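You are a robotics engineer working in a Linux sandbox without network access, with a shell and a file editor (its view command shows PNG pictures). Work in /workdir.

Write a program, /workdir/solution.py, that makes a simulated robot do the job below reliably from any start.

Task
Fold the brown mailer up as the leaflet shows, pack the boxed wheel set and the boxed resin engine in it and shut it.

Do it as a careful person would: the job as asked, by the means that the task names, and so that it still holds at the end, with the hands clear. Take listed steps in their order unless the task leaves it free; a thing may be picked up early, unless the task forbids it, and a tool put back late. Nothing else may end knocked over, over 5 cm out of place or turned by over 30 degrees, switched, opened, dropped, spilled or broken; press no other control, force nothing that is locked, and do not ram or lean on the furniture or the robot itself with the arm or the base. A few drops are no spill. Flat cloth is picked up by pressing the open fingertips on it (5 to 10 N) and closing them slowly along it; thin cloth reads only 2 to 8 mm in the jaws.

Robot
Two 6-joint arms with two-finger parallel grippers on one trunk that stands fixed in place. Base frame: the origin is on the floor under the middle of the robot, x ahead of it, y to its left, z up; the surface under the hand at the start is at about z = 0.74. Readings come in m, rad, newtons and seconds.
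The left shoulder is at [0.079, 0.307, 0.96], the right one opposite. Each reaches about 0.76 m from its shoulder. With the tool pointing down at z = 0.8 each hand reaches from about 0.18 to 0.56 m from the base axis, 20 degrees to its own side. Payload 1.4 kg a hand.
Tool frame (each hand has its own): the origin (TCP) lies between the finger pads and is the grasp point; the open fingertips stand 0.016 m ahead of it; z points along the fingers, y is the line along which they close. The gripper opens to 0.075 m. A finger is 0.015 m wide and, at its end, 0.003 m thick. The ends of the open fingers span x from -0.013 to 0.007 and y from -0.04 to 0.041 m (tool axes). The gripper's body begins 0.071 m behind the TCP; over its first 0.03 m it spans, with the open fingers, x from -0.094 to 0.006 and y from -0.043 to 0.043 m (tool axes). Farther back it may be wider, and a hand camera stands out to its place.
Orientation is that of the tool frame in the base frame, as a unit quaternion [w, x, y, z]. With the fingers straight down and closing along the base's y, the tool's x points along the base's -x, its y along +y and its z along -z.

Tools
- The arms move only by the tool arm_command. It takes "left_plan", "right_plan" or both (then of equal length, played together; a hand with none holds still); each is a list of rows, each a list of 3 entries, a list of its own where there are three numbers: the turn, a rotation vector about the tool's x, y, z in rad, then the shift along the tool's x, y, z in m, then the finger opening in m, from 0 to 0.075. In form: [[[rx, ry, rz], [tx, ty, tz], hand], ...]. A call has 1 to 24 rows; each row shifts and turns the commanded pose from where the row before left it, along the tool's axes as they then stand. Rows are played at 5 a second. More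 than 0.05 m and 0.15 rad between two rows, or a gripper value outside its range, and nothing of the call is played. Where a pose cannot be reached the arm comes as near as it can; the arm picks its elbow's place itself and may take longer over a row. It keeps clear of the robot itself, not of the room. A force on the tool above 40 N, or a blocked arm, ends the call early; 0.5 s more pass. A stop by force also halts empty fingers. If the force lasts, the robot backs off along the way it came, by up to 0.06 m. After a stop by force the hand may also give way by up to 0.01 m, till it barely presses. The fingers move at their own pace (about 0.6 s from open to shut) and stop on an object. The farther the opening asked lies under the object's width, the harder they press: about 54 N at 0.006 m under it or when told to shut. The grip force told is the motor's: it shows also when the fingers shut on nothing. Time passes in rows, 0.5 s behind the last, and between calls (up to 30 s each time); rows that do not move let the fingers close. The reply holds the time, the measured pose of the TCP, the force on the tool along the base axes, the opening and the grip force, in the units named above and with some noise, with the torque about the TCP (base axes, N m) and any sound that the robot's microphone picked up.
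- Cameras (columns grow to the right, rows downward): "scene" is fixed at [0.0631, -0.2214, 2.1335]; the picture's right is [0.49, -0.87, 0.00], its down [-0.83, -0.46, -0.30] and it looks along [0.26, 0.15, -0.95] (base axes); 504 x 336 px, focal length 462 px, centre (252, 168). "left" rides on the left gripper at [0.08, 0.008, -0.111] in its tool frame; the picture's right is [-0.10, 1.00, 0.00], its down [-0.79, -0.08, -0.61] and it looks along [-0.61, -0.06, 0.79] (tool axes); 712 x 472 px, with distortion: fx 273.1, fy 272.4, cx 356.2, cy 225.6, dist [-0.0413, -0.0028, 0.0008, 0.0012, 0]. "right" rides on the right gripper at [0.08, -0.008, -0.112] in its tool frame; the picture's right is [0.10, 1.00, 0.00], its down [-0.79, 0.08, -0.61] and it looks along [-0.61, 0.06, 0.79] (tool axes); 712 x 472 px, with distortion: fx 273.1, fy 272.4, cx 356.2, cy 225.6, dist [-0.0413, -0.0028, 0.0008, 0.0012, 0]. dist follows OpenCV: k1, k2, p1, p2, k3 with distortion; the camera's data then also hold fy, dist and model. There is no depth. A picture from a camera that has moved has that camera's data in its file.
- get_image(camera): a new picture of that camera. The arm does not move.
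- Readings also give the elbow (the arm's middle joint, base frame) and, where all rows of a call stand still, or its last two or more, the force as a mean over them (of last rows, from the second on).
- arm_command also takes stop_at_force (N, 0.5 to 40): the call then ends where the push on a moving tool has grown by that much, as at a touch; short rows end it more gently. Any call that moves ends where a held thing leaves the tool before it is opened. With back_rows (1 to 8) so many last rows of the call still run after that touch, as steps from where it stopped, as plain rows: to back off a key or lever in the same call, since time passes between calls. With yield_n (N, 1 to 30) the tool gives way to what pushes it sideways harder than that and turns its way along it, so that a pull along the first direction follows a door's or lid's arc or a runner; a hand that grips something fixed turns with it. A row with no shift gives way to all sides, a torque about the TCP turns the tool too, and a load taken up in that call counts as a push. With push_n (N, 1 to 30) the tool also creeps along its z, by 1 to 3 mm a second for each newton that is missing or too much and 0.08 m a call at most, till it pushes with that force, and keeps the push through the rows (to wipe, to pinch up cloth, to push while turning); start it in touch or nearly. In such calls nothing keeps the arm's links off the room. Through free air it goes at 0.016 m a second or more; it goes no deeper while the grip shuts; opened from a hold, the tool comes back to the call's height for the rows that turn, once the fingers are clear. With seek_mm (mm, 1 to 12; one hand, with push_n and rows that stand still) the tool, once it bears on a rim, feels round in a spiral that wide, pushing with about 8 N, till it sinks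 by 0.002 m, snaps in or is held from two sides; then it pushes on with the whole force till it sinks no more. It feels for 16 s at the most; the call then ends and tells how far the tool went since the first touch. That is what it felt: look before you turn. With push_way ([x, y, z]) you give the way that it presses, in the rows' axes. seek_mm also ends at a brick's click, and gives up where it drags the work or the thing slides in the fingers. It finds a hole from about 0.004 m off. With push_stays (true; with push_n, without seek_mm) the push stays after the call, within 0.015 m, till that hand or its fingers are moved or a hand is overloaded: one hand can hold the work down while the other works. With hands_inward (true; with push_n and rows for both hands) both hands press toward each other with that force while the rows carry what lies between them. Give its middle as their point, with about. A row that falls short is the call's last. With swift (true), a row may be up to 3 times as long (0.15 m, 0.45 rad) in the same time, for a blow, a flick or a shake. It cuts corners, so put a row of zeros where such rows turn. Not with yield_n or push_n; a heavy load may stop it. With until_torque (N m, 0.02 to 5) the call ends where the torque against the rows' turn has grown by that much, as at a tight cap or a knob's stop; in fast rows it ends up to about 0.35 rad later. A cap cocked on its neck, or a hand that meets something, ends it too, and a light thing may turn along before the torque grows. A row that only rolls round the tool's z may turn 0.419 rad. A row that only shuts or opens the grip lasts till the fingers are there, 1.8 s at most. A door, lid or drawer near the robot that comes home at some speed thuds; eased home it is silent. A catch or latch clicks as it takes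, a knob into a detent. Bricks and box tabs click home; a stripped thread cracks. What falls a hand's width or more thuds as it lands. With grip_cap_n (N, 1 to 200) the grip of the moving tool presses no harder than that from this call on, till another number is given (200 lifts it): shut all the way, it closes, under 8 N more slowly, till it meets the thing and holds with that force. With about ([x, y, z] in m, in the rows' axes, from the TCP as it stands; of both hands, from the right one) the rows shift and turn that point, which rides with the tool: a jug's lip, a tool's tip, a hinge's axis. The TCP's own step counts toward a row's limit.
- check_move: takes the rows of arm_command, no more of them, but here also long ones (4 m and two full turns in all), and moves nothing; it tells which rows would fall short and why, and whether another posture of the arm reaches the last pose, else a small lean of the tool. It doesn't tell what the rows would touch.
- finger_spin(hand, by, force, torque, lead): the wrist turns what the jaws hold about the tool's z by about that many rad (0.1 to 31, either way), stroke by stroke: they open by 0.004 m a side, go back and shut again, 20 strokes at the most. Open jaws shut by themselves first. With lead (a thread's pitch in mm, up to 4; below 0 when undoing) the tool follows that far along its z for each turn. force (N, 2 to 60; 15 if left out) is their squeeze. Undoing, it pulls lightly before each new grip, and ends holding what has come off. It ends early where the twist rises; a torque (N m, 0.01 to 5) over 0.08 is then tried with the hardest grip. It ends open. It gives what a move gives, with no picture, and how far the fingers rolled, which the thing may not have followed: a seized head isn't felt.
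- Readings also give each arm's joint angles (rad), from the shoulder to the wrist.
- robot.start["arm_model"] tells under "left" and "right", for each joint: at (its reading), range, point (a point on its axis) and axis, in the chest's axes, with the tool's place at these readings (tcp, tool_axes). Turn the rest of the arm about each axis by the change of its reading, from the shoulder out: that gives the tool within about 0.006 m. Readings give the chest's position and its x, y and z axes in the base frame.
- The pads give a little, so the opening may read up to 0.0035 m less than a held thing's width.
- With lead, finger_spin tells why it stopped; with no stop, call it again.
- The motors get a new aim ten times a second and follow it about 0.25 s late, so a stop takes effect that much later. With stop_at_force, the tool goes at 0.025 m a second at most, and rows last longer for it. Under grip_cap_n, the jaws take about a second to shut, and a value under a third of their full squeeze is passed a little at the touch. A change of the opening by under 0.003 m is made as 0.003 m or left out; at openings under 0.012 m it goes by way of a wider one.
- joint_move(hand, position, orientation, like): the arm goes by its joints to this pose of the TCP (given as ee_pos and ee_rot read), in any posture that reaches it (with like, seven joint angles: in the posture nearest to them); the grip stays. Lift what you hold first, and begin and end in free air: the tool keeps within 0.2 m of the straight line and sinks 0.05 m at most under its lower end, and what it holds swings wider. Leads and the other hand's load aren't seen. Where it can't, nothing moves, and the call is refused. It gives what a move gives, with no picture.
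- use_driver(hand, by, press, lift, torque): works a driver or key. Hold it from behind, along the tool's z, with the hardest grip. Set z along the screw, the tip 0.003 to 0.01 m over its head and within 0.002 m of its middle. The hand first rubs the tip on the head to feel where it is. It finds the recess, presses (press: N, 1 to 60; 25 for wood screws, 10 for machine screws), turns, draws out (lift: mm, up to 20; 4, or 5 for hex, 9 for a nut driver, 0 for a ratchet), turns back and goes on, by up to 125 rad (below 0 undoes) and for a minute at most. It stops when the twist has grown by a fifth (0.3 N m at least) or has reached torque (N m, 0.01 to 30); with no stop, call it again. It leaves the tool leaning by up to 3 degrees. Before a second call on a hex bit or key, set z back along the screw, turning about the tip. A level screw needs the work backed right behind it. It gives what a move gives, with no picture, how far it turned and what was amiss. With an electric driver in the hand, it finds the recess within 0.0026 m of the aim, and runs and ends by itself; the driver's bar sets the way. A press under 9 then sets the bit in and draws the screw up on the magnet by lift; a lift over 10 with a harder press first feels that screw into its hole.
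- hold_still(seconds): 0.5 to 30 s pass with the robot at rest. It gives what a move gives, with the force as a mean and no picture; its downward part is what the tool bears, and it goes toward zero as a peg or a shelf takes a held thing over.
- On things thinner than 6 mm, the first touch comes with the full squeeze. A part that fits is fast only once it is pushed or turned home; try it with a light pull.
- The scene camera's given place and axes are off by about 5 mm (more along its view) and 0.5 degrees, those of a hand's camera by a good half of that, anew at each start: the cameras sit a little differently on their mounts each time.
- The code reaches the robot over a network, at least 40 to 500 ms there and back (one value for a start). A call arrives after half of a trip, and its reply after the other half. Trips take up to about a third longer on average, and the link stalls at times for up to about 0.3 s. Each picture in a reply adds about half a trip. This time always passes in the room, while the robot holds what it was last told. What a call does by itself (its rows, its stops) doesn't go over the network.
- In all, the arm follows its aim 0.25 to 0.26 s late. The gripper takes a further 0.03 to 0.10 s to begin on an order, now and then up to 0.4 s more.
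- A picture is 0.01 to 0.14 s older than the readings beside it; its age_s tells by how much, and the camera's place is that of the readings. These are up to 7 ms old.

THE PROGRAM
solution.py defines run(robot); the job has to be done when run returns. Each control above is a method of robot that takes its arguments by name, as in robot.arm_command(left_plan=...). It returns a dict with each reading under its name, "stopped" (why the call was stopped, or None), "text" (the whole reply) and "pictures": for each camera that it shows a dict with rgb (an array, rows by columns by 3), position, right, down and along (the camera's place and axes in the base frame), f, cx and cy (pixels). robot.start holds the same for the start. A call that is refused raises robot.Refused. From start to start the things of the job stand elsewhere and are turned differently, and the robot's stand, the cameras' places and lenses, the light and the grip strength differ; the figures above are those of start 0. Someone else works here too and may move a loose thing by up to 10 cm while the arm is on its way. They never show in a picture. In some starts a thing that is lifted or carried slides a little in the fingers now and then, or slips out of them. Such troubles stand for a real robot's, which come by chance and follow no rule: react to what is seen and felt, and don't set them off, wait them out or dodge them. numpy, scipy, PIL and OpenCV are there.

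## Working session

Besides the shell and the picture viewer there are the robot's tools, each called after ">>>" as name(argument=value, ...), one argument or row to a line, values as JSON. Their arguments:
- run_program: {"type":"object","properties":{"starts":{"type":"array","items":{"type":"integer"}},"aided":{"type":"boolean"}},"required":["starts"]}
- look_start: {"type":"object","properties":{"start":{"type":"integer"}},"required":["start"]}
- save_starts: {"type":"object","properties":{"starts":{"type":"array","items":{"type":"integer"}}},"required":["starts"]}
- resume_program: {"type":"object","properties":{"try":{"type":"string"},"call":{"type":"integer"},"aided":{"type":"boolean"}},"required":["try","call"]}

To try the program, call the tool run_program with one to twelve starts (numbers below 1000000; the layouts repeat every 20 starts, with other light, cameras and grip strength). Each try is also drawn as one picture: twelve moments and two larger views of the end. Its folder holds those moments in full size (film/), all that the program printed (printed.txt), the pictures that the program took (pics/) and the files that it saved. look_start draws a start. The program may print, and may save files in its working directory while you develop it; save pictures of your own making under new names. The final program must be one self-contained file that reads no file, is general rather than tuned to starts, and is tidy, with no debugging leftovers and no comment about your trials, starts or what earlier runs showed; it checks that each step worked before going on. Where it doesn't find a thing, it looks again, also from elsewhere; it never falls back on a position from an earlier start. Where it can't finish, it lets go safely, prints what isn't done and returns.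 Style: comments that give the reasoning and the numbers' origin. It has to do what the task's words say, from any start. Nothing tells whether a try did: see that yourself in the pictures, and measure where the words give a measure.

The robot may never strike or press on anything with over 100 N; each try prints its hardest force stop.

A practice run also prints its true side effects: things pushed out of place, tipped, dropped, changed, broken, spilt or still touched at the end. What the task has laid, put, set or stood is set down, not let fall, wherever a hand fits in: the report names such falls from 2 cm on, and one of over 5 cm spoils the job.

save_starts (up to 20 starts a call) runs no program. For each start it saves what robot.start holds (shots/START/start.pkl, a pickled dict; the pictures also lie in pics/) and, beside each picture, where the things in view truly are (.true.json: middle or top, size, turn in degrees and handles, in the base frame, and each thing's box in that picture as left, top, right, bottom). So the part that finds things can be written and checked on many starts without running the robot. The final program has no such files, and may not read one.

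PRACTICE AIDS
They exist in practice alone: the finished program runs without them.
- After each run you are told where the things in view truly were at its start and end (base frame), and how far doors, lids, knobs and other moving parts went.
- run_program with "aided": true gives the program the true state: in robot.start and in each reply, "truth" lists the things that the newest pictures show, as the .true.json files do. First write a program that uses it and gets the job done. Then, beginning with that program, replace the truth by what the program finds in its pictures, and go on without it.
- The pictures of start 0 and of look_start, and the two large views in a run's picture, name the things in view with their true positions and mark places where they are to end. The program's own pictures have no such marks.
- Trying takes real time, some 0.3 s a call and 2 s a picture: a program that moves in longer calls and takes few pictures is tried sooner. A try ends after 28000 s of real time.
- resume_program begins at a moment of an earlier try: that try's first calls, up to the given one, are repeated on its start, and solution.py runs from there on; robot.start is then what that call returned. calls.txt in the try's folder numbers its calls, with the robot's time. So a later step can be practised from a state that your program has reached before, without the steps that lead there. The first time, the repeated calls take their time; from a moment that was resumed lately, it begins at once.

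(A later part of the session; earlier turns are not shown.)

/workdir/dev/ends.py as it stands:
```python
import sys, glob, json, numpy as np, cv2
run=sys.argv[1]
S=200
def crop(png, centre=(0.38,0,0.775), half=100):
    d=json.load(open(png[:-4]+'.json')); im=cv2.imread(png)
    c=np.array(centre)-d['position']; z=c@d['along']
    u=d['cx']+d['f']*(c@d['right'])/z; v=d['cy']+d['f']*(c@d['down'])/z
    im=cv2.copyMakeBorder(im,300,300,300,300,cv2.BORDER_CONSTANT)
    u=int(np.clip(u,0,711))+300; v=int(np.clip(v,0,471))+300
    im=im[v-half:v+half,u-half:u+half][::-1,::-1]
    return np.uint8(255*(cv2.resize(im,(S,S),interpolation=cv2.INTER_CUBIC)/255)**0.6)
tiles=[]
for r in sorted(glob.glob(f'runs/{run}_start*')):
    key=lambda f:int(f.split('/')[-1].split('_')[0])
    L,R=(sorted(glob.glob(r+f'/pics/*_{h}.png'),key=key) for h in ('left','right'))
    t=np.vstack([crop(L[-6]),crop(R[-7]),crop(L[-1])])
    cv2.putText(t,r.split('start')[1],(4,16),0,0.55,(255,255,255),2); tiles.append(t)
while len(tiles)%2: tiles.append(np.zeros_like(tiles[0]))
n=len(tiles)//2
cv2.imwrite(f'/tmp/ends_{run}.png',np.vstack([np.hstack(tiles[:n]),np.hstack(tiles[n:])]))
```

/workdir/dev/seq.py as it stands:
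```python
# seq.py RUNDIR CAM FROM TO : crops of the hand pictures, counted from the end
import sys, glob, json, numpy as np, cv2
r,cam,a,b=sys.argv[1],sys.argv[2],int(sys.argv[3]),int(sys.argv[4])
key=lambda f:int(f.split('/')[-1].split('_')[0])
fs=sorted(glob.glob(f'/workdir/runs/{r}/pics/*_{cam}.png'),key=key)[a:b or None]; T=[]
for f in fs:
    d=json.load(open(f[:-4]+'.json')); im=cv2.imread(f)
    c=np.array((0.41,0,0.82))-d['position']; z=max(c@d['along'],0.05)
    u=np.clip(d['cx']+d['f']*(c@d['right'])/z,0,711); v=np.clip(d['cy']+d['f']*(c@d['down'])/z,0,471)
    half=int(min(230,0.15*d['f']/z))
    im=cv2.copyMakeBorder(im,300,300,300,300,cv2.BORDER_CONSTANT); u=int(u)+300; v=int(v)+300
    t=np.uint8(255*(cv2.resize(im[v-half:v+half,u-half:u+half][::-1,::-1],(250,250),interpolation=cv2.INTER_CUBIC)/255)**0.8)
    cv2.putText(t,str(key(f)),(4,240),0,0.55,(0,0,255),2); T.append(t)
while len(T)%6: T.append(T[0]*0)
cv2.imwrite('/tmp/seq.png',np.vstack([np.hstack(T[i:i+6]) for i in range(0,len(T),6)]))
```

View /tmp/ends_119.png

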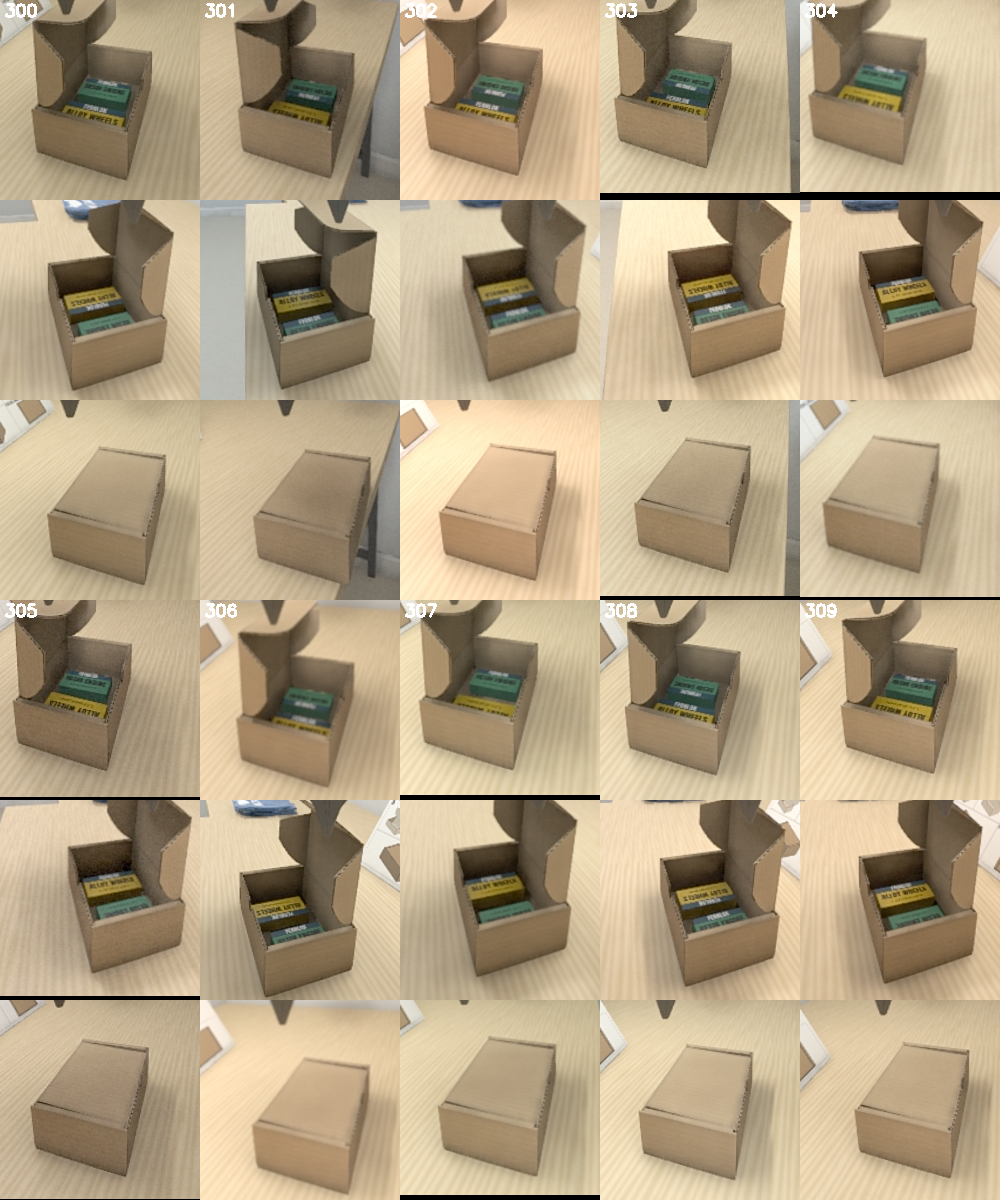

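>>> run_program(
  starts=[310,311,312,313,314,315,316,317,318,319],
)

```text
start 310: the program ran to its end; ended at 1393 s after 593 calls; force stops 0; side effects: none; picture: runs/120_start310/film.png
truly, at the start (base frame, m): brown mailer middle [0.276, -0.022, 0.741], turned -89.0 degrees; boxed wheel set middle [0.388, 0.24, 0.749], turned -169.0 degrees; brown mailer inside top [0.28, -0.022, 0.743], turned -89.0 degrees; boxed resin engine middle [0.477, -0.295, 0.749], turned -16.0 degrees; brown mailer right outer wall middle [0.278, -0.147, 0.741], turned to -0.0 degrees (shut 90.0, open 0.0); brown mailer right back ear middle [0.364, -0.135, 0.741], turned to 0.0 degrees (shut 90.0, open 0.0); brown mailer right wall top middle [0.278, -0.181, 0.741], turned to 0.0 degrees (shut 90.0, open 0.0); brown mailer right inner wall middle [0.279, -0.216, 0.741], turned to 0.0 degrees (shut 90.0, open 0.0); brown mailer left outer wall middle [0.274, 0.103, 0.741], turned to -0.0 degrees (shut 90.0, open 0.0); brown mailer back wall middle [0.364, -0.02, 0.741], turned to -0.0 degrees (shut 90.0, open 0.0); brown mailer right front ear middle [0.191, -0.138, 0.741], turned to -0.0 degrees (shut 90.0, open 0.0); brown mailer left wall top middle [0.274, 0.138, 0.741], turned to 0.0 degrees (shut 90.0, open 0.0); brown mailer left front ear middle [0.188, 0.092, 0.741], turned to -0.0 degrees (shut 90.0, open 0.0); brown mailer right lid wing middle [0.452, -0.124, 0.741], turned to 0.0 degrees (shut 90.0, open 0.0); brown mailer left back ear middle [0.361, 0.095, 0.741], turned to 0.0 degrees (shut 90.0, open 0.0); brown mailer left inner wall middle [0.273, 0.172, 0.741], turned to 0.0 degrees (shut 90.0, open 0.0)
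truly, at the end (base frame, m): brown mailer right wall top middle [0.355, -0.097, 0.804], turned to 92.6 degrees (shut 90.0, open 0.0); brown mailer left wall top middle [0.35, 0.083, 0.804], turned to 92.9 degrees (shut 90.0, open 0.0); brown mailer right outer wall middle [0.356, -0.1, 0.773], turned to 89.6 degrees (shut 90.0, open 0.0); folded blue t-shirt middle [0.46, 0.703, 0.771], turned -89.0 degrees; brown mailer left outer wall middle [0.35, 0.086, 0.773], turned to 89.6 degrees (shut 90.0, open 0.0); brown mailer right inner wall middle [0.355, -0.093, 0.773], turned to 86.7 degrees (shut 90.0, open 0.0); brown mailer left inner wall middle [0.35, 0.079, 0.773], turned to 86.4 degrees (shut 90.0, open 0.0); brown mailer left lid wing middle [0.351, 0.073, 0.779], turned to 94.1 degrees (shut 90.0, open 0.0); folded blue t-shirt middle [0.463, 0.707, 0.75], turned -91.0 degrees; brown mailer lid middle [0.353, -0.007, 0.802], turned to 91.2 degrees (shut 90.0, open 0.0); brown mailer front wall middle [0.296, -0.009, 0.773], turned to 89.2 degrees (shut 90.0, open 0.0)
truly, parts that move: brown mailer right outer wall turns from 90 (shut) to 0 (open) degrees: -0 at the start, -1 to 111 on the way, 89.6 at the end; brown mailer right back ear turns from 90 (shut) to 0 (open) degrees: 0 at the start, -4.5 to 147.6 on the way, 89.5 at the end; brown mailer right wall top turns from 90 (shut) to 0 (open) degrees: 0 at the start, -1.5 to 94 on the way, 92.6 at the end; brown mailer right inner wall turns from 90 (shut) to 0 (open) degrees: 0 at the start, 0 to 136.4 on the way, 86.7 at the end; brown mailer left outer wall turns from 90 (shut) to 0 (open) degrees: -0 at the start, -0 to 94 on the way, 89.6 at the end; brown mailer back wall turns from 90 (shut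) to 0 (open) degrees: -0 at the start, -0 to 91.2 on the way, 91.2 at the end; brown mailer right front ear turns from 90 (shut) to 0 (open) degrees: -0 at the start, -5 to 149.2 on the way, 89.5 at the end; brown mailer left wall top turns from 90 (shut) to 0 (open) degrees: 0 at the start, -1.5 to 94.3 on the way, 92.9 at the end
The mailer is folded, packed and shut.

start 311: the program ran to its end; ended at 1438 s after 603 calls; force stops 0; side effects: none; picture: runs/120_start311/film.png
truly, at the start (base frame, m): brown mailer middle [0.315, 0.056, 0.741], turned -100.0 degrees; boxed wheel set middle [0.482, 0.266, 0.749], turned -141.0 degrees; brown mailer inside top [0.319, 0.055, 0.743], turned -100.0 degrees; boxed resin engine middle [0.568, -0.283, 0.749], turned 60.0 degrees; brown mailer left outer wall middle [0.336, 0.179, 0.741], turned to -0.0 degrees (shut 90.0, open 0.0); brown mailer left wall top middle [0.342, 0.213, 0.741], turned to 0.0 degrees (shut 90.0, open 0.0); brown mailer left back ear middle [0.419, 0.154, 0.741], turned to 0.0 degrees (shut 90.0, open 0.0); brown mailer left inner wall middle [0.347, 0.247, 0.741], turned to 0.0 degrees (shut 90.0, open 0.0); brown mailer left front ear middle [0.249, 0.183, 0.741], turned to -0.0 degrees (shut 90.0, open 0.0); brown mailer back wall middle [0.402, 0.041, 0.741], turned to -0.0 degrees (shut 90.0, open 0.0); brown mailer left lid wing middle [0.505, 0.13, 0.741], turned to 0.0 degrees (shut 90.0, open 0.0); brown mailer front wall middle [0.228, 0.07, 0.741], turned to 0.0 degrees (shut 90.0, open 0.0); brown mailer lid middle [0.487, 0.026, 0.741], turned to -0.0 degrees (shut 90.0, open 0.0); brown mailer right back ear middle [0.381, -0.072, 0.741], turned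 to 0.0 degrees (shut 90.0, open 0.0); brown mailer right outer wall middle [0.294, -0.068, 0.741], turned to -0.0 degrees (shut 90.0, open 0.0); brown mailer right front ear middle [0.21, -0.043, 0.741], turned to -0.0 degrees (shut 90.0, open 0.0)
truly, at the end (base frame, m): brown mailer right wall top middle [0.365, -0.092, 0.804], turned to 92.6 degrees (shut 90.0, open 0.0); brown mailer left wall top middle [0.367, 0.089, 0.804], turned to 92.7 degrees (shut 90.0, open 0.0); brown mailer right outer wall middle [0.365, -0.095, 0.773], turned to 89.6 degrees (shut 90.0, open 0.0); brown mailer left outer wall middle [0.367, 0.092, 0.773], turned to 89.6 degrees (shut 90.0, open 0.0); brown mailer right inner wall middle [0.365, -0.088, 0.773], turned to 86.7 degrees (shut 90.0, open 0.0); brown mailer left inner wall middle [0.367, 0.085, 0.773], turned to 86.6 degrees (shut 90.0, open 0.0); brown mailer left lid wing middle [0.368, 0.079, 0.779], turned to 95.1 degrees (shut 90.0, open 0.0); folded blue t-shirt middle [0.56, 0.653, 0.771], turned -89.0 degrees; folded blue t-shirt middle [0.563, 0.657, 0.75], turned -91.0 degrees; brown mailer lid middle [0.366, -0.001, 0.802], turned to 91.1 degrees (shut 90.0, open 0.0); brown mailer front wall middle [0.309, -0.001, 0.773], turned to 89.2 degrees (shut 90.0, open 0.0)
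truly, parts that move: brown mailer left outer wall turns from 90 (shut) to 0 (open) degrees: -0 at the start, -0 to 95.3 on the way, 89.6 at the end; brown mailer left wall top turns from 90 (shut) to 0 (open) degrees: 0 at the start, -1.6 to 94.1 on the way, 92.7 at the end; brown mailer left back ear turns from 90 (shut) to 0 (open) degrees: 0 at the start, -8.9 to 115.4 on the way, 89.5 at the end; brown mailer left inner wall turns from 90 (shut) to 0 (open) degrees: 0 at the start, 0 to 132 on the way, 86.6 at the end; brown mailer left front ear turns from 90 (shut) to 0 (open) degrees: -0 at the start, -3.8 to 116 on the way, 89.5 at the end; brown mailer back wall turns from 90 (shut) to 0 (open) degrees: -0 at the start, -0.1 to 94.2 on the way, 91.2 at the end; brown mailer left lid wing turns from 90 (shut) to 0 (open) degrees: 0 at the start, -24.7 to 165.7 on the way, 95.1 at the end; brown mailer front wall turns from 90 (shut) to 0 (open) degrees: 0 at the start, 0 to 136.6 on the way, 89.2 at the end
The mailer is folded, packed and shut.

start 312: the program ran to its end; ended at 1290 s after 577 calls; force stops 0; side effects: none; picture: runs/120_start312/film.png
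truly, at the start (base frame, m): brown mailer middle [0.316, 0.052, 0.741], turned -81.0 degrees; boxed wheel set middle [0.509, 0.297, 0.749], turned 158.0 degrees; brown mailer inside top [0.32, 0.053, 0.743], turned -81.0 degrees; boxed resin engine middle [0.502, -0.194, 0.749], turned -144.0 degrees; brown mailer left inner wall middle [0.286, 0.244, 0.741], turned to 0.0 degrees (shut 90.0, open 0.0); brown mailer left wall top middle [0.291, 0.21, 0.741], turned to 0.0 degrees (shut 90.0, open 0.0); brown mailer right inner wall middle [0.347, -0.14, 0.741], turned to 0.0 degrees (shut 90.0, open 0.0); brown mailer left outer wall middle [0.297, 0.176, 0.741], turned to -0.0 degrees (shut 90.0, open 0.0); brown mailer right wall top middle [0.341, -0.106, 0.741], turned to 0.0 degrees (shut 90.0, open 0.0); brown mailer left front ear middle [0.213, 0.152, 0.741], turned to -0.0 degrees (shut 90.0, open 0.0); brown mailer left back ear middle [0.384, 0.179, 0.741], turned to 0.0 degrees (shut 90.0, open 0.0); folded blue t-shirt middle [0.56, 0.703, 0.771], turned -89.0 degrees
truly, at the end (base frame, m): brown mailer right wall top middle [0.378, -0.099, 0.804], turned to 92.6 degrees (shut 90.0, open 0.0); brown mailer left wall top middle [0.375, 0.082, 0.804], turned to 92.7 degrees (shut 90.0, open 0.0); brown mailer right outer wall middle [0.378, -0.102, 0.773], turned to 89.6 degrees (shut 90.0, open 0.0); brown mailer right inner wall middle [0.378, -0.095, 0.773], turned to 86.7 degrees (shut 90.0, open 0.0); brown mailer left outer wall middle [0.375, 0.085, 0.773], turned to 89.6 degrees (shut 90.0, open 0.0); brown mailer left inner wall middle [0.375, 0.078, 0.773], turned to 86.6 degrees (shut 90.0, open 0.0); brown mailer left lid wing middle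 [0.376, 0.072, 0.779], turned to 94.7 degrees (shut 90.0, open 0.0); folded blue t-shirt middle [0.56, 0.703, 0.771], turned -89.0 degrees; folded blue t-shirt middle [0.563, 0.707, 0.75], turned -91.0 degrees; brown mailer lid middle [0.377, -0.008, 0.802], turned to 91.2 degrees (shut 90.0, open 0.0); brown mailer front wall middle [0.32, -0.009, 0.773], turned to 89.2 degrees (shut 90.0, open 0.0)
truly, parts that move: brown mailer left inner wall turns from 90 (shut) to 0 (open) degrees: 0 at the start, 0 to 132.1 on the way, 86.6 at the end; brown mailer left wall top turns from 90 (shut) to 0 (open) degrees: 0 at the start, -1.5 to 94.1 on the way, 92.7 at the end; brown mailer right inner wall turns from 90 (shut) to 0 (open) degrees: 0 at the start, -0.1 to 140 on the way, 86.7 at the end; brown mailer left outer wall turns from 90 (shut) to 0 (open) degrees: -0 at the start, -0 to 94.4 on the way, 89.6 at the end; brown mailer right wall top turns from 90 (shut) to 0 (open) degrees: 0 at the start, -1.4 to 94 on the way, 92.6 at the end; brown mailer left front ear turns from 90 (shut) to 0 (open) degrees: -0 at the start, -4.9 to 115.8 on the way, 89.5 at the end; brown mailer left back ear turns from 90 (shut) to 0 (open) degrees: 0 at the start, -9.1 to 115.1 on the way, 89.5 at the end; brown mailer right outer wall turns from 90 (shut) to 0 (open) degrees: -0 at the start, -0.6 to 109.4 on the way, 89.6 at the end
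The mailer is folded, packed and shut.

start 313: the program ran to its end; ended at 1194 s after 549 calls; force stops 0; side effects: none; picture: runs/120_start313/film.png
truly, at the start (base frame, m): brown mailer middle [0.336, 0.039, 0.741], turned -87.0 degrees; boxed wheel set middle [0.501, 0.267, 0.749], turned 129.0 degrees; brown mailer inside top [0.34, 0.04, 0.743], turned -87.0 degrees; boxed resin engine middle [0.51, -0.258, 0.749], turned -137.0 degrees; brown mailer left inner wall middle [0.326, 0.233, 0.741], turned to 0.0 degrees (shut 90.0, open 0.0); brown mailer left wall top middle [0.327, 0.199, 0.741], turned to 0.0 degrees (shut 90.0, open 0.0); brown mailer right inner wall middle [0.346, -0.155, 0.741], turned to 0.0 degrees (shut 90.0, open 0.0); brown mailer left outer wall middle [0.329, 0.164, 0.741], turned to -0.0 degrees (shut 90.0, open 0.0); brown mailer left front ear middle [0.243, 0.149, 0.741], turned to -0.0 degrees (shut 90.0, open 0.0); brown mailer right wall top middle [0.344, -0.12, 0.741], turned to 0.0 degrees (shut 90.0, open 0.0); brown mailer left back ear middle [0.416, 0.159, 0.741], turned to 0.0 degrees (shut 90.0, open 0.0); folded blue t-shirt middle [0.56, 0.703, 0.771], turned -89.0 degrees; brown mailer right front ear middle [0.256, -0.08, 0.741], turned to -0.0 degrees (shut 90.0, open 0.0)
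truly, at the end (base frame, m): brown mailer right wall top middle [0.371, -0.102, 0.804], turned to 92.6 degrees (shut 90.0, open 0.0); brown mailer right outer wall middle [0.371, -0.105, 0.773], turned to 89.6 degrees (shut 90.0, open 0.0); brown mailer right inner wall middle [0.371, -0.098, 0.773], turned to 86.7 degrees (shut 90.0, open 0.0); brown mailer left wall top middle [0.371, 0.079, 0.804], turned to 93.3 degrees (shut 90.0, open 0.0); brown mailer left outer wall middle [0.371, 0.082, 0.773], turned to 89.6 degrees (shut 90.0, open 0.0); brown mailer left inner wall middle [0.371, 0.075, 0.773], turned to 86.0 degrees (shut 90.0, open 0.0); brown mailer left lid wing middle [0.371, 0.069, 0.779], turned to 95.0 degrees (shut 90.0, open 0.0); folded blue t-shirt middle [0.56, 0.703, 0.771], turned -89.0 degrees; brown mailer lid middle [0.371, -0.011, 0.802], turned to 91.2 degrees (shut 90.0, open 0.0); folded blue t-shirt middle [0.563, 0.707, 0.75], turned -91.0 degrees; brown mailer front wall middle [0.314, -0.011, 0.773], turned to 89.2 degrees (shut 90.0, open 0.0)
truly, parts that move: brown mailer left inner wall turns from 90 (shut) to 0 (open) degrees: 0 at the start, 0 to 132.4 on the way, 86 at the end; brown mailer left wall top turns from 90 (shut) to 0 (open) degrees: 0 at the start, -1.6 to 94.9 on the way, 93.3 at the end; brown mailer right inner wall turns from 90 (shut) to 0 (open) degrees: 0 at the start, 0 to 140.1 on the way, 86.7 at the end; brown mailer left outer wall turns from 90 (shut) to 0 (open) degrees: -0 at the start, -0 to 95.7 on the way, 89.6 at the end; brown mailer left front ear turns from 90 (shut) to 0 (open) degrees: -0 at the start, -5.6 to 116.1 on the way, 89.5 at the end; brown mailer right wall top turns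 from 90 (shut) to 0 (open) degrees: 0 at the start, -1.8 to 94 on the way, 92.6 at the end; brown mailer left back ear turns from 90 (shut) to 0 (open) degrees: 0 at the start, -9.3 to 115 on the way, 89.5 at the end; brown mailer right front ear turns from 90 (shut) to 0 (open) degrees: -0 at the start, -5.6 to 149.2 on the way, 89.5 at the end
The mailer is folded, packed and shut.

start 314: the program ran to its end; ended at 1326 s after 599 calls; force stops 0; side effects: none; picture: runs/120_start314/film.png
truly, at the start (base frame, m): brown mailer middle [0.253, -0.026, 0.741], turned -116.0 degrees; boxed wheel set middle [0.446, 0.226, 0.749], turned -135.0 degrees; brown mailer inside top [0.256, -0.028, 0.743], turned -116.0 degrees; boxed resin engine middle [0.469, -0.28, 0.749], turned -44.0 degrees; brown mailer right lid wing middle [0.363, -0.198, 0.741], turned to 0.0 degrees (shut 90.0, open 0.0); brown mailer right back ear middle [0.279, -0.168, 0.741], turned to 0.0 degrees (shut 90.0, open 0.0); brown mailer lid middle [0.409, -0.104, 0.741], turned to -0.0 degrees (shut 90.0, open 0.0); brown mailer back wall middle [0.332, -0.065, 0.741], turned to -0.0 degrees (shut 90.0, open 0.0); brown mailer tuck flap middle [0.483, -0.14, 0.741], turned to -0.0 degrees (shut 90.0, open 0.0); brown mailer right outer wall middle [0.197, -0.138, 0.741], turned to -0.0 degrees (shut 90.0, open 0.0); brown mailer right wall top middle [0.182, -0.17, 0.741], turned to 0.0 degrees (shut 90.0, open 0.0); brown mailer right inner wall middle [0.167, -0.2, 0.741], turned to 0.0 degrees (shut 90.0, open 0.0); folded blue t-shirt middle [0.46, 0.703, 0.771], turned -89.0 degrees; brown mailer left lid wing middle [0.456, -0.009, 0.741], turned to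 0.0 degrees (shut 90.0, open 0.0); folded blue t-shirt middle [0.463, 0.707, 0.75], turned -91.0 degrees; brown mailer left back ear middle [0.381, 0.038, 0.741], turned to 0.0 degrees (shut 90.0, open 0.0)
truly, at the end (base frame, m): brown mailer right wall top middle [0.373, -0.09, 0.804], turned to 92.7 degrees (shut 90.0, open 0.0); folded blue t-shirt middle [0.46, 0.703, 0.771], turned -89.0 degrees; brown mailer left wall top middle [0.369, 0.09, 0.804], turned to 92.7 degrees (shut 90.0, open 0.0); brown mailer right outer wall middle [0.373, -0.093, 0.773], turned to 89.6 degrees (shut 90.0, open 0.0); brown mailer left outer wall middle [0.369, 0.094, 0.773], turned to 89.6 degrees (shut 90.0, open 0.0); brown mailer right inner wall middle [0.373, -0.086, 0.773], turned to 86.6 degrees (shut 90.0, open 0.0); folded blue t-shirt middle [0.463, 0.707, 0.75], turned -91.0 degrees; brown mailer left inner wall middle [0.369, 0.087, 0.773], turned to 86.6 degrees (shut 90.0, open 0.0); brown mailer left lid wing middle [0.37, 0.081, 0.779], turned to 93.3 degrees (shut 90.0, open 0.0); brown mailer lid middle [0.371, 0.0, 0.802], turned to 91.2 degrees (shut 90.0, open 0.0); brown mailer front wall middle [0.314, -0.001, 0.773], turned to 89.2 degrees (shut 90.0, open 0.0)
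truly, parts that move: brown mailer right lid wing turns from 90 (shut) to 0 (open) degrees: 0 at the start, -1.6 to 166.5 on the way, 95 at the end; brown mailer right back ear turns from 90 (shut) to 0 (open) degrees: 0 at the start, -5.7 to 132.9 on the way, 89.5 at the end; brown mailer lid turns from 90 (shut) to 0 (open) degrees: -0 at the start, -13.3 to 91.2 on the way, 91.2 at the end; brown mailer back wall turns from 90 (shut) to 0 (open) degrees: -0 at the start, -0.1 to 93.2 on the way, 91.2 at the end; brown mailer tuck flap turns from 90 (shut) to 0 (open) degrees: -0 at the start, -1 to 145 on the way, 88.4 at the end; brown mailer right outer wall turns from 90 (shut) to 0 (open) degrees: -0 at the start, -0.3 to 105.6 on the way, 89.6 at the end; brown mailer right wall top turns from 90 (shut) to 0 (open) degrees: 0 at the start, -1.4 to 94 on the way, 92.7 at the end; brown mailer right inner wall turns from 90 (shut) to 0 (open) degrees: 0 at the start, 0 to 139 on the way, 86.6 at the end
The mailer is folded, packed and shut.

start 315: the program ran to its end; ended at 1224 s after 598 calls; force stops 0; side effects: none; picture: runs/120_start315/film.png
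truly, at the start (base frame, m): brown mailer middle [0.307, 0.154, 0.741], turned -110.0 degrees; boxed wheel set middle [0.502, 0.341, 0.749], turned 119.0 degrees; brown mailer inside top [0.311, 0.152, 0.743], turned -110.0 degrees; boxed resin engine middle [0.457, -0.259, 0.749], turned 113.0 degrees; brown mailer left inner wall middle [0.372, 0.336, 0.741], turned to 0.0 degrees (shut 90.0, open 0.0); folded blue t-shirt middle [0.51, 0.753, 0.771], turned -89.0 degrees; brown mailer left front ear middle [0.264, 0.291, 0.741], turned to -0.0 degrees (shut 90.0, open 0.0); folded blue t-shirt middle [0.513, 0.757, 0.75], turned -91.0 degrees; brown mailer left wall top middle [0.361, 0.304, 0.741], turned to 0.0 degrees (shut 90.0, open 0.0); brown mailer left outer wall middle [0.349, 0.271, 0.741], turned to -0.0 degrees (shut 90.0, open 0.0); brown mailer right inner wall middle [0.242, -0.029, 0.741], turned to 0.0 degrees (shut 90.0, open 0.0)
truly, at the end (base frame, m): brown mailer right wall top middle [0.364, -0.104, 0.804], turned to 92.0 degrees (shut 90.0, open 0.0); brown mailer right outer wall middle [0.364, -0.108, 0.773], turned to 89.6 degrees (shut 90.0, open 0.0); brown mailer right inner wall middle [0.364, -0.101, 0.773], turned to 87.4 degrees (shut 90.0, open 0.0); brown mailer left wall top middle [0.37, 0.076, 0.804], turned to 93.4 degrees (shut 90.0, open 0.0); brown mailer left outer wall middle [0.37, 0.079, 0.773], turned to 89.6 degrees (shut 90.0, open 0.0); brown mailer left inner wall middle [0.37, 0.072, 0.773], turned to 86.0 degrees (shut 90.0, open 0.0); brown mailer left lid wing middle [0.371, 0.067, 0.779], turned to 91.9 degrees (shut 90.0, open 0.0); folded blue t-shirt middle [0.51, 0.753, 0.771], turned -89.0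 degrees; brown mailer lid middle [0.367, -0.014, 0.802], turned to 91.2 degrees (shut 90.0, open 0.0); folded blue t-shirt middle [0.513, 0.757, 0.75], turned -91.0 degrees; brown mailer front wall middle [0.31, -0.013, 0.773], turned to 89.2 degrees (shut 90.0, open 0.0)
truly, parts that move: brown mailer left inner wall turns from 90 (shut) to 0 (open) degrees: 0 at the start, 0 to 131.3 on the way, 86 at the end; brown mailer left front ear turns from 90 (shut) to 0 (open) degrees: -0 at the start, -3.5 to 115.7 on the way, 89.5 at the end; brown mailer left wall top turns from 90 (shut) to 0 (open) degrees: 0 at the start, -1.5 to 94.9 on the way, 93.4 at the end; brown mailer left outer wall turns from 90 (shut) to 0 (open) degrees: -0 at the start, -0 to 94.6 on the way, 89.6 at the end; brown mailer right inner wall turns from 90 (shut) to 0 (open) degrees: 0 at the start, 0 to 139.9 on the way, 87.4 at the end; brown mailer front wall turns from 90 (shut) to 0 (open) degrees: 0 at the start, 0 to 136.4 on the way, 89.2 at the end; brown mailer back wall turns from 90 (shut) to 0 (open) degrees: -0 at the start, -0 to 94.3 on the way, 91.2 at the end; brown mailer left back ear turns from 90 (shut) to 0 (open) degrees: 0 at the start, -10.2 to 113.8 on the way, 89.5 at the end
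The mailer is folded, packed and shut.

start 316: the program ran to its end; ended at 1337 s after 585 calls; force stops 0; side effects: none; picture: runs/120_start316/film.png
truly, at the start (base frame, m): brown mailer middle [0.39, -0.045, 0.741], turned -90.0 degrees; boxed wheel set middle [0.571, 0.188, 0.749], turned -130.0 degrees; brown mailer inside top [0.394, -0.045, 0.743], turned -90.0 degrees; boxed resin engine middle [0.573, -0.282, 0.749], turned -49.0 degrees; brown mailer right inner wall middle [0.39, -0.24, 0.741], turned to 0.0 degrees (shut 90.0, open 0.0); brown mailer right wall top middle [0.39, -0.205, 0.741], turned to 0.0 degrees (shut 90.0, open 0.0); brown mailer left inner wall middle [0.389, 0.149, 0.741], turned to 0.0 degrees (shut 90.0, open 0.0); brown mailer right front ear middle [0.303, -0.161, 0.741], turned to -0.0 degrees (shut 90.0, open 0.0); folded blue t-shirt middle [0.56, 0.653, 0.771], turned -89.0 degrees; brown mailer right outer wall middle [0.39, -0.17, 0.741], turned to -0.0 degrees (shut 90.0, open 0.0); folded blue t-shirt middle [0.563, 0.657, 0.75], turned -91.0 degrees; brown mailer left wall top middle [0.389, 0.114, 0.741], turned to 0.0 degrees (shut 90.0, open 0.0)
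truly, at the end (base frame, m): brown mailer right wall top middle [0.356, -0.095, 0.804], turned to 93.3 degrees (shut 90.0, open 0.0); brown mailer left wall top middle [0.349, 0.085, 0.804], turned to 93.3 degrees (shut 90.0, open 0.0); brown mailer right outer wall middle [0.356, -0.099, 0.773], turned to 89.6 degrees (shut 90.0, open 0.0); brown mailer right inner wall middle [0.356, -0.092, 0.773], turned to 86.0 degrees (shut 90.0, open 0.0); brown mailer left outer wall middle [0.349, 0.088, 0.773], turned to 89.6 degrees (shut 90.0, open 0.0); brown mailer left inner wall middle [0.349, 0.081, 0.773], turned to 86.1 degrees (shut 90.0, open 0.0); brown mailer left lid wing middle [0.35, 0.075, 0.779], turned to 94.5 degrees (shut 90.0, open 0.0); folded blue t-shirt middle [0.56, 0.653, 0.771], turned -89.0 degrees; folded blue t-shirt middle [0.563, 0.657, 0.75], turned -91.0 degrees; brown mailer lid middle [0.353, -0.005, 0.802], turned to 91.1 degrees (shut 90.0, open 0.0); brown mailer front wall middle [0.296, -0.008, 0.773], turned to 89.3 degrees (shut 90.0, open 0.0); brown mailer tuck flap middle [0.299, -0.007, 0.772], turned to 90.4 degrees (shut 90.0, open 0.0)
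truly, parts that move: brown mailer right inner wall turns from 90 (shut) to 0 (open) degrees: 0 at the start, 0 to 140.1 on the way, 86 at the end; brown mailer right wall top turns from 90 (shut) to 0 (open) degrees: 0 at the start, -1.4 to 94.8 on the way, 93.3 at the end; brown mailer left inner wall turns from 90 (shut) to 0 (open) degrees: 0 at the start, 0 to 132 on the way, 86.1 at the end; brown mailer right front ear turns from 90 (shut) to 0 (open) degrees: -0 at the start, -4.4 to 139.8 on the way, 89.5 at the end; brown mailer right outer wall turns from 90 (shut) to 0 (open) degrees: -0 at the start, -0 to 107.2 on the way, 89.6 at the end; brown mailer left wall top turns from 90 (shut) to 0 (open) degrees: 0 at the start, -1.4 to 94.9 on the way, 93.3 at the end; brown mailer left front ear turns from 90 (shut) to 0 (open) degrees: -0 at the start, -4.4 to 115.5 on the way, 89.5 at the end; brown mailer left outer wall turns from 90 (shut) to 0 (open) degrees: -0 at the start, -0.1 to 92.1 on the way, 89.6 at the end
The mailer is folded, packed and shut.

start 317: the program ran to its end; ended at 1236 s after 609 calls; force stops 0; side effects: none; picture: runs/120_start317/film.png
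truly, at the start (base frame, m): brown mailer middle [0.312, 0.01, 0.741], turned -78.0 degrees; boxed wheel set middle [0.518, 0.26, 0.749], turned 20.0 degrees; brown mailer inside top [0.316, 0.011, 0.743], turned -78.0 degrees; boxed resin engine middle [0.52, -0.241, 0.749], turned -103.0 degrees; brown mailer left outer wall middle [0.287, 0.133, 0.741], turned to -0.0 degrees (shut 90.0, open 0.0); brown mailer left wall top middle [0.28, 0.167, 0.741], turned to 0.0 degrees (shut 90.0, open 0.0); brown mailer left back ear middle [0.374, 0.14, 0.741], turned to 0.0 degrees (shut 90.0, open 0.0); brown mailer left inner wall middle [0.273, 0.2, 0.741], turned to 0.0 degrees (shut 90.0, open 0.0); brown mailer left front ear middle [0.204, 0.105, 0.741], turned to -0.0 degrees (shut 90.0, open 0.0); brown mailer back wall middle [0.399, 0.028, 0.741], turned to -0.0 degrees (shut 90.0, open 0.0); brown mailer front wall middle [0.226, -0.008, 0.741], turned to 0.0 degrees (shut 90.0, open 0.0); brown mailer left lid wing middle [0.462, 0.149, 0.741], turned to 0.0 degrees (shut 90.0, open 0.0); brown mailer lid middle [0.483, 0.045, 0.741], turned to -0.0 degrees (shut 90.0, open 0.0); brown mailer right back ear middle [0.42, -0.085, 0.741], turned to 0.0 degrees (shut 90.0, open 0.0); brown mailer right outer wall middle [0.338, -0.112, 0.741], turned to -0.0 degrees (shut 90.0, open 0.0); brown mailer right front ear middle [0.251, -0.12, 0.741], turned to -0.0 degrees (shut 90.0, open 0.0)
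truly, at the end (base frame, m): folded blue t-shirt middle [0.51, 0.653, 0.771], turned -89.0 degrees; brown mailer right wall top middle [0.372, -0.092, 0.804], turned to 92.7 degrees (shut 90.0, open 0.0); brown mailer left wall top middle [0.377, 0.089, 0.804], turned to 93.3 degrees (shut 90.0, open 0.0); brown mailer right outer wall middle [0.372, -0.095, 0.773], turned to 89.6 degrees (shut 90.0, open 0.0); folded blue t-shirt middle [0.513, 0.657, 0.75], turned -91.0 degrees; brown mailer left outer wall middle [0.377, 0.092, 0.773], turned to 89.6 degrees (shut 90.0, open 0.0); brown mailer right inner wall middle [0.372, -0.088, 0.773], turned to 86.7 degrees (shut 90.0, open 0.0); brown mailer left inner wall middle [0.377, 0.085, 0.773], turned to 86.0 degrees (shut 90.0, open 0.0); brown mailer left lid wing middle [0.378, 0.079, 0.779], turned to 93.2 degrees (shut 90.0, open 0.0); brown mailer lid middle [0.375, -0.001, 0.802], turned to 91.2 degrees (shut 90.0, open 0.0); brown mailer front wall middle [0.318, 0.0, 0.773], turned to 89.2 degrees (shut 90.0, open 0.0)
truly, parts that move: brown mailer left outer wall turns from 90 (shut) to 0 (open) degrees: -0 at the start, -0 to 94.3 on the way, 89.6 at the end; brown mailer left wall top turns from 90 (shut) to 0 (open) degrees: 0 at the start, -1.5 to 94.9 on the way, 93.3 at the end; brown mailer left back ear turns from 90 (shut) to 0 (open) degrees: 0 at the start, -10.2 to 114 on the way, 89.5 at the end; brown mailer left inner wall turns from 90 (shut) to 0 (open) degrees: 0 at the start, 0 to 133.3 on the way, 86 at the end; brown mailer left front ear turns from 90 (shut) to 0 (open) degrees: -0 at the start, -2.8 to 116.1 on the way, 89.5 at the end; brown mailer back wall turns from 90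 (shut) to 0 (open) degrees: -0 at the start, -0 to 92 on the way, 91.2 at the end; brown mailer front wall turns from 90 (shut) to 0 (open) degrees: 0 at the start, 0 to 135.9 on the way, 89.2 at the end; brown mailer left lid wing turns from 90 (shut) to 0 (open) degrees: 0 at the start, -38.4 to 165.3 on the way, 93.2 at the end
The mailer is folded, packed and shut.

start 318: the program ran to its end; ended at 1349 s after 577 calls; force stops 0; side effects: none; picture: runs/120_start318/film.png
truly, at the start (base frame, m): brown mailer middle [0.283, 0.05, 0.741], turned -65.0 degrees; boxed wheel set middle [0.396, 0.325, 0.749], turned -56.0 degrees; brown mailer inside top [0.287, 0.052, 0.743], turned -65.0 degrees; boxed resin engine middle [0.437, -0.251, 0.749], turned -59.0 degrees; brown mailer left back ear middle [0.314, 0.191, 0.741], turned to 0.0 degrees (shut 90.0, open 0.0); brown mailer left lid wing middle [0.399, 0.218, 0.741], turned to 0.0 degrees (shut 90.0, open 0.0); brown mailer left wall top middle [0.217, 0.195, 0.741], turned to 0.0 degrees (shut 90.0, open 0.0); brown mailer left outer wall middle [0.231, 0.164, 0.741], turned to -0.0 degrees (shut 90.0, open 0.0); brown mailer left inner wall middle [0.203, 0.227, 0.741], turned to 0.0 degrees (shut 90.0, open 0.0); brown mailer back wall middle [0.363, 0.087, 0.741], turned to -0.0 degrees (shut 90.0, open 0.0); brown mailer lid middle [0.442, 0.123, 0.741], turned to -0.0 degrees (shut 90.0, open 0.0); brown mailer right front ear middle [0.252, -0.091, 0.741], turned to -0.0 degrees (shut 90.0, open 0.0); brown mailer right outer wall middle [0.335, -0.064, 0.741], turned to -0.0 degrees (shut 90.0, open 0.0); brown mailer right wall top middle [0.35, -0.095, 0.741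], turned to 0.0 degrees (shut 90.0, open 0.0); brown mailer left front ear middle [0.157, 0.119, 0.741], turned to -0.0 degrees (shut 90.0, open 0.0); brown mailer right inner wall middle [0.364, -0.127, 0.741], turned to 0.0 degrees (shut 90.0, open 0.0)
truly, at the end (base frame, m): brown mailer right wall top middle [0.383, -0.102, 0.804], turned to 92.6 degrees (shut 90.0, open 0.0); brown mailer right outer wall middle [0.383, -0.105, 0.773], turned to 89.6 degrees (shut 90.0, open 0.0); folded blue t-shirt middle [0.46, 0.703, 0.771], turned -89.0 degrees; brown mailer right inner wall middle [0.383, -0.098, 0.773], turned to 86.7 degrees (shut 90.0, open 0.0); brown mailer left wall top middle [0.382, 0.078, 0.804], turned to 92.7 degrees (shut 90.0, open 0.0); folded blue t-shirt middle [0.463, 0.707, 0.75], turned -91.0 degrees; brown mailer left outer wall middle [0.382, 0.082, 0.773], turned to 89.6 degrees (shut 90.0, open 0.0); brown mailer left inner wall middle [0.382, 0.074, 0.773], turned to 86.6 degrees (shut 90.0, open 0.0); brown mailer left lid wing middle [0.383, 0.069, 0.779], turned to 92.9 degrees (shut 90.0, open 0.0); brown mailer lid middle [0.383, -0.012, 0.802], turned to 91.2 degrees (shut 90.0, open 0.0); brown mailer front wall middle [0.326, -0.012, 0.773], turned to 89.2 degrees (shut 90.0, open 0.0)
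truly, parts that move: brown mailer left back ear turns from 90 (shut) to 0 (open) degrees: 0 at the start, -10 to 119.2 on the way, 89.5 at the end; brown mailer left lid wing turns from 90 (shut) to 0 (open) degrees: 0 at the start, -26 to 164 on the way, 92.9 at the end; brown mailer left wall top turns from 90 (shut) to 0 (open) degrees: 0 at the start, -1.5 to 94.1 on the way, 92.7 at the end; brown mailer left outer wall turns from 90 (shut) to 0 (open) degrees: -0 at the start, -0.1 to 95 on the way, 89.6 at the end; brown mailer left inner wall turns from 90 (shut) to 0 (open) degrees: 0 at the start, 0 to 130.8 on the way, 86.6 at the end; brown mailer back wall turns from 90 (shut) to 0 (open) degrees: -0 at the start, -0 to 93.3 on the way, 91.2 at the end; brown mailer lid turns from 90 (shut) to 0 (open) degrees: -0 at the start, -11.4 to 91.3 on the way, 91.2 at the end; brown mailer right front ear turns from 90 (shut) to 0 (open) degrees: -0 at the start, -4.6 to 149.6 on the way, 89.5 at the end
The mailer is folded, packed and shut.

start 319: the program ran to its end; ended at 1213 s after 595 calls; force stops 0; side effects: none; picture: runs/120_start319/film.png
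truly, at the start (base frame, m): brown mailer middle [0.299, -0.094, 0.741], turned -103.0 degrees; boxed wheel set middle [0.475, 0.149, 0.749], turned 132.0 degrees; brown mailer inside top [0.303, -0.095, 0.743], turned -103.0 degrees; boxed resin engine middle [0.44, -0.417, 0.749], turned 96.0 degrees; brown mailer right inner wall middle [0.255, -0.283, 0.741], turned to 0.0 degrees (shut 90.0, open 0.0); brown mailer right wall top middle [0.263, -0.25, 0.741], turned to 0.0 degrees (shut 90.0, open 0.0); brown mailer right back ear middle [0.357, -0.226, 0.741], turned to 0.0 degrees (shut 90.0, open 0.0); brown mailer right outer wall middle [0.271, -0.216, 0.741], turned to -0.0 degrees (shut 90.0, open 0.0); brown mailer right lid wing middle [0.445, -0.237, 0.741], turned to 0.0 degrees (shut 90.0, open 0.0); brown mailer right front ear middle [0.189, -0.186, 0.741], turned to -0.0 degrees (shut 90.0, open 0.0); folded blue t-shirt middle [0.51, 0.553, 0.771], turned -89.0 degrees; brown mailer back wall middle [0.385, -0.115, 0.741], turned to -0.0 degrees (shut 90.0, open 0.0); folded blue t-shirt middle [0.513, 0.557, 0.75], turned -91.0 degrees; brown mailer lid middle [0.469, -0.134, 0.741], turned to -0.0 degrees (shut 90.0, open 0.0); brown mailer front wall middle [0.214, -0.074, 0.741], turned to 0.0 degrees (shut 90.0, open 0.0); brown mailer left inner wall middle [0.344, 0.095, 0.741], turned to 0.0 degrees (shut 90.0, open 0.0)
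truly, at the end (base frame, m): folded blue t-shirt middle [0.51, 0.553, 0.771], turned -89.0 degrees; folded blue t-shirt middle [0.513, 0.557, 0.75], turned -91.0 degrees; brown mailer right wall top middle [0.366, -0.102, 0.804], turned to 92.7 degrees (shut 90.0, open 0.0); brown mailer right outer wall middle [0.366, -0.105, 0.773], turned to 89.6 degrees (shut 90.0, open 0.0); brown mailer right inner wall middle [0.366, -0.098, 0.773], turned to 86.7 degrees (shut 90.0, open 0.0); brown mailer left wall top middle [0.372, 0.079, 0.804], turned to 92.7 degrees (shut 90.0, open 0.0); brown mailer right lid wing middle [0.367, -0.091, 0.779], turned to 95.0 degrees (shut 90.0, open 0.0); brown mailer left outer wall middle [0.372, 0.082, 0.773], turned to 89.6 degrees (shut 90.0, open 0.0); brown mailer left inner wall middle [0.372, 0.075, 0.773], turned to 86.6 degrees (shut 90.0, open 0.0); brown mailer left lid wing middle [0.373, 0.07, 0.779], turned to 92.5 degrees (shut 90.0, open 0.0); brown mailer lid middle [0.369, -0.011, 0.802], turned to 91.2 degrees (shut 90.0, open 0.0); brown mailer front wall middle [0.312, -0.009, 0.773], turned to 89.2 degrees (shut 90.0, open 0.0); brown mailer tuck flap middle [0.316, -0.01, 0.772], turned to 89.5 degrees (shut 90.0, open 0.0)
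truly, parts that move: brown mailer right inner wall turns from 90 (shut) to 0 (open) degrees: 0 at the start, 0 to 139.2 on the way, 86.7 at the end; brown mailer right wall top turns from 90 (shut) to 0 (open) degrees: 0 at the start, -1.3 to 94 on the way, 92.7 at the end; brown mailer right back ear turns from 90 (shut) to 0 (open) degrees: 0 at the start, -5.4 to 143.4 on the way, 89.5 at the end; brown mailer right outer wall turns from 90 (shut) to 0 (open) degrees: -0 at the start, -0.8 to 109.9 on the way, 89.6 at the end; brown mailer right lid wing turns from 90 (shut) to 0 (open) degrees: 0 at the start, -1.5 to 168.3 on the way, 95 at the end; brown mailer right front ear turns from 90 (shut) to 0 (open) degrees: -0 at the start, -5.8 to 147.9 on the way, 89.5 at the end; brown mailer back wall turns from 90 (shut) to 0 (open) degrees: -0 at the start, -0 to 94.4 on the way, 91.2 at the end; brown mailer lid turns from 90 (shut) to 0 (open) degrees: -0 at the start, -11.9 to 91.2 on the way, 91.2 at the end
The mailer is folded, packed and shut.
```

```bash
cd /workdir; python3 dev/ends.py 120; cmp solution.py keep/solution_v3.py && echo same
```

```text
same
```

View /tmp/ends_120.png

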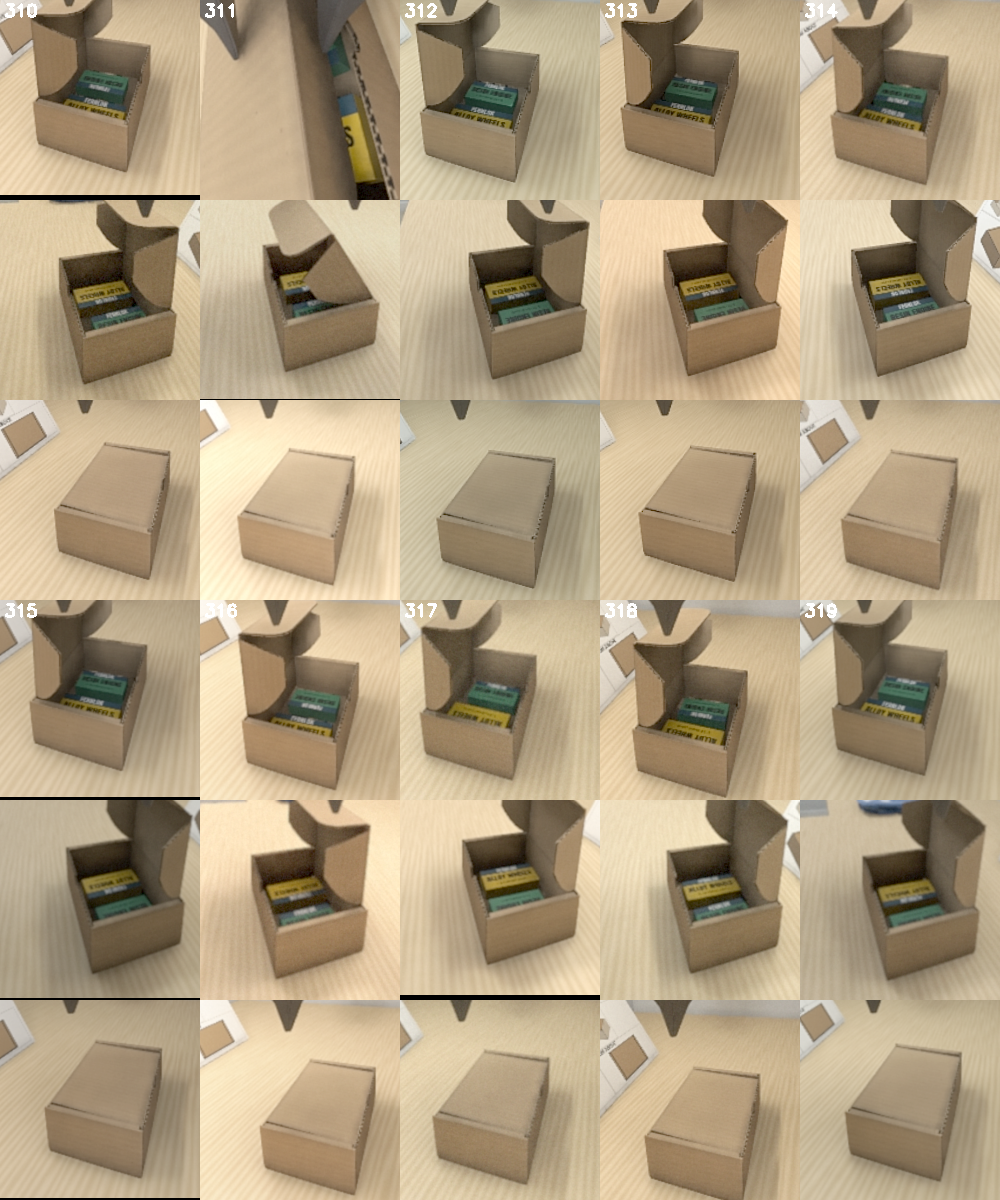

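```bash
cd /workdir; python3 dev/seq.py 120_start311 right -6 0; ls runs/120_start311/pics | wc -l; tail -42 runs/120_start311/calls.txt | awk '{printf "%s:%s ", $1, substr($4,1,3)}'; echo; cmp solution.py keep/solution_v3.py && cmp solution.py runs/120_start311/solution.py && echo "solution.py is the tried clean build"; grep -n -i -E "truth|pickle|open\(|imwrite|start [0-9]|trial|debug|TODO" solution.py; grep -n "print(" solution.py; sed -n 1,28p solution.py
```

```text
274
562:arm 563:arm 564:arm 565:get 566:get 567:arm 568:arm 569:arm 570:arm 571:arm 572:arm 573:get 574:get 575:arm 576:arm 577:arm 578:arm 579:arm 580:arm 581:get 582:get 583:arm 584:arm 585:arm 586:arm 587:arm 588:arm 589:get 590:get 591:arm 592:arm 593:arm 594:arm 595:arm 596:arm 597:arm 598:arm 599:arm 600:arm 601:get 602:get 603:arm 
solution.py is the tried clean build
1949:            print(f"Stopped: {reason}. Not done: {', '.join(what for _, what in stages[i:])}.")
1951:    print("The mailer is folded, packed and shut.")
"""Fold a roll-end mailer as its leaflet shows, pack two boxed items in it and shut it.

Three facts shape the program.

* The hands lie some millimetres and degrees from where they are read. So the flat blank serves as a chart:
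  pictures of it from the working postures give each arm's errors (Calibration).
* The joints are soft. A push is made by commanding each joint ahead of its place, by the torque that the push
  takes over the joint's stiffness (Arm.lead). So every pose can carry a force.
* A crease springs back to about 0.565 of the farthest angle that it was bent to. So each panel is bent well past
  where it should rest: 116 degrees leave an ear at 65, 137 leave a wall at 77, 164 leave a wing at 93.

The mailer is modelled as a tree of rigid panels. After every piece of work its place and fold angles are fitted to
the hand cameras' pictures (Sighting), and the work is repeated until that fit shows it done (Workbench.step).
"""
import itertools
import re
from contextlib import suppress
from typing import NamedTuple

import cv2
import numpy as np
from scipy.linalg import block_diag
from scipy.ndimage import gaussian_filter1d
from scipy.spatial.transform import Rotation

HANDS = ("left", "right")
SIDE = {"left": 1, "right": -1}
OTHER = {"left": "right", "right": "left"}
```

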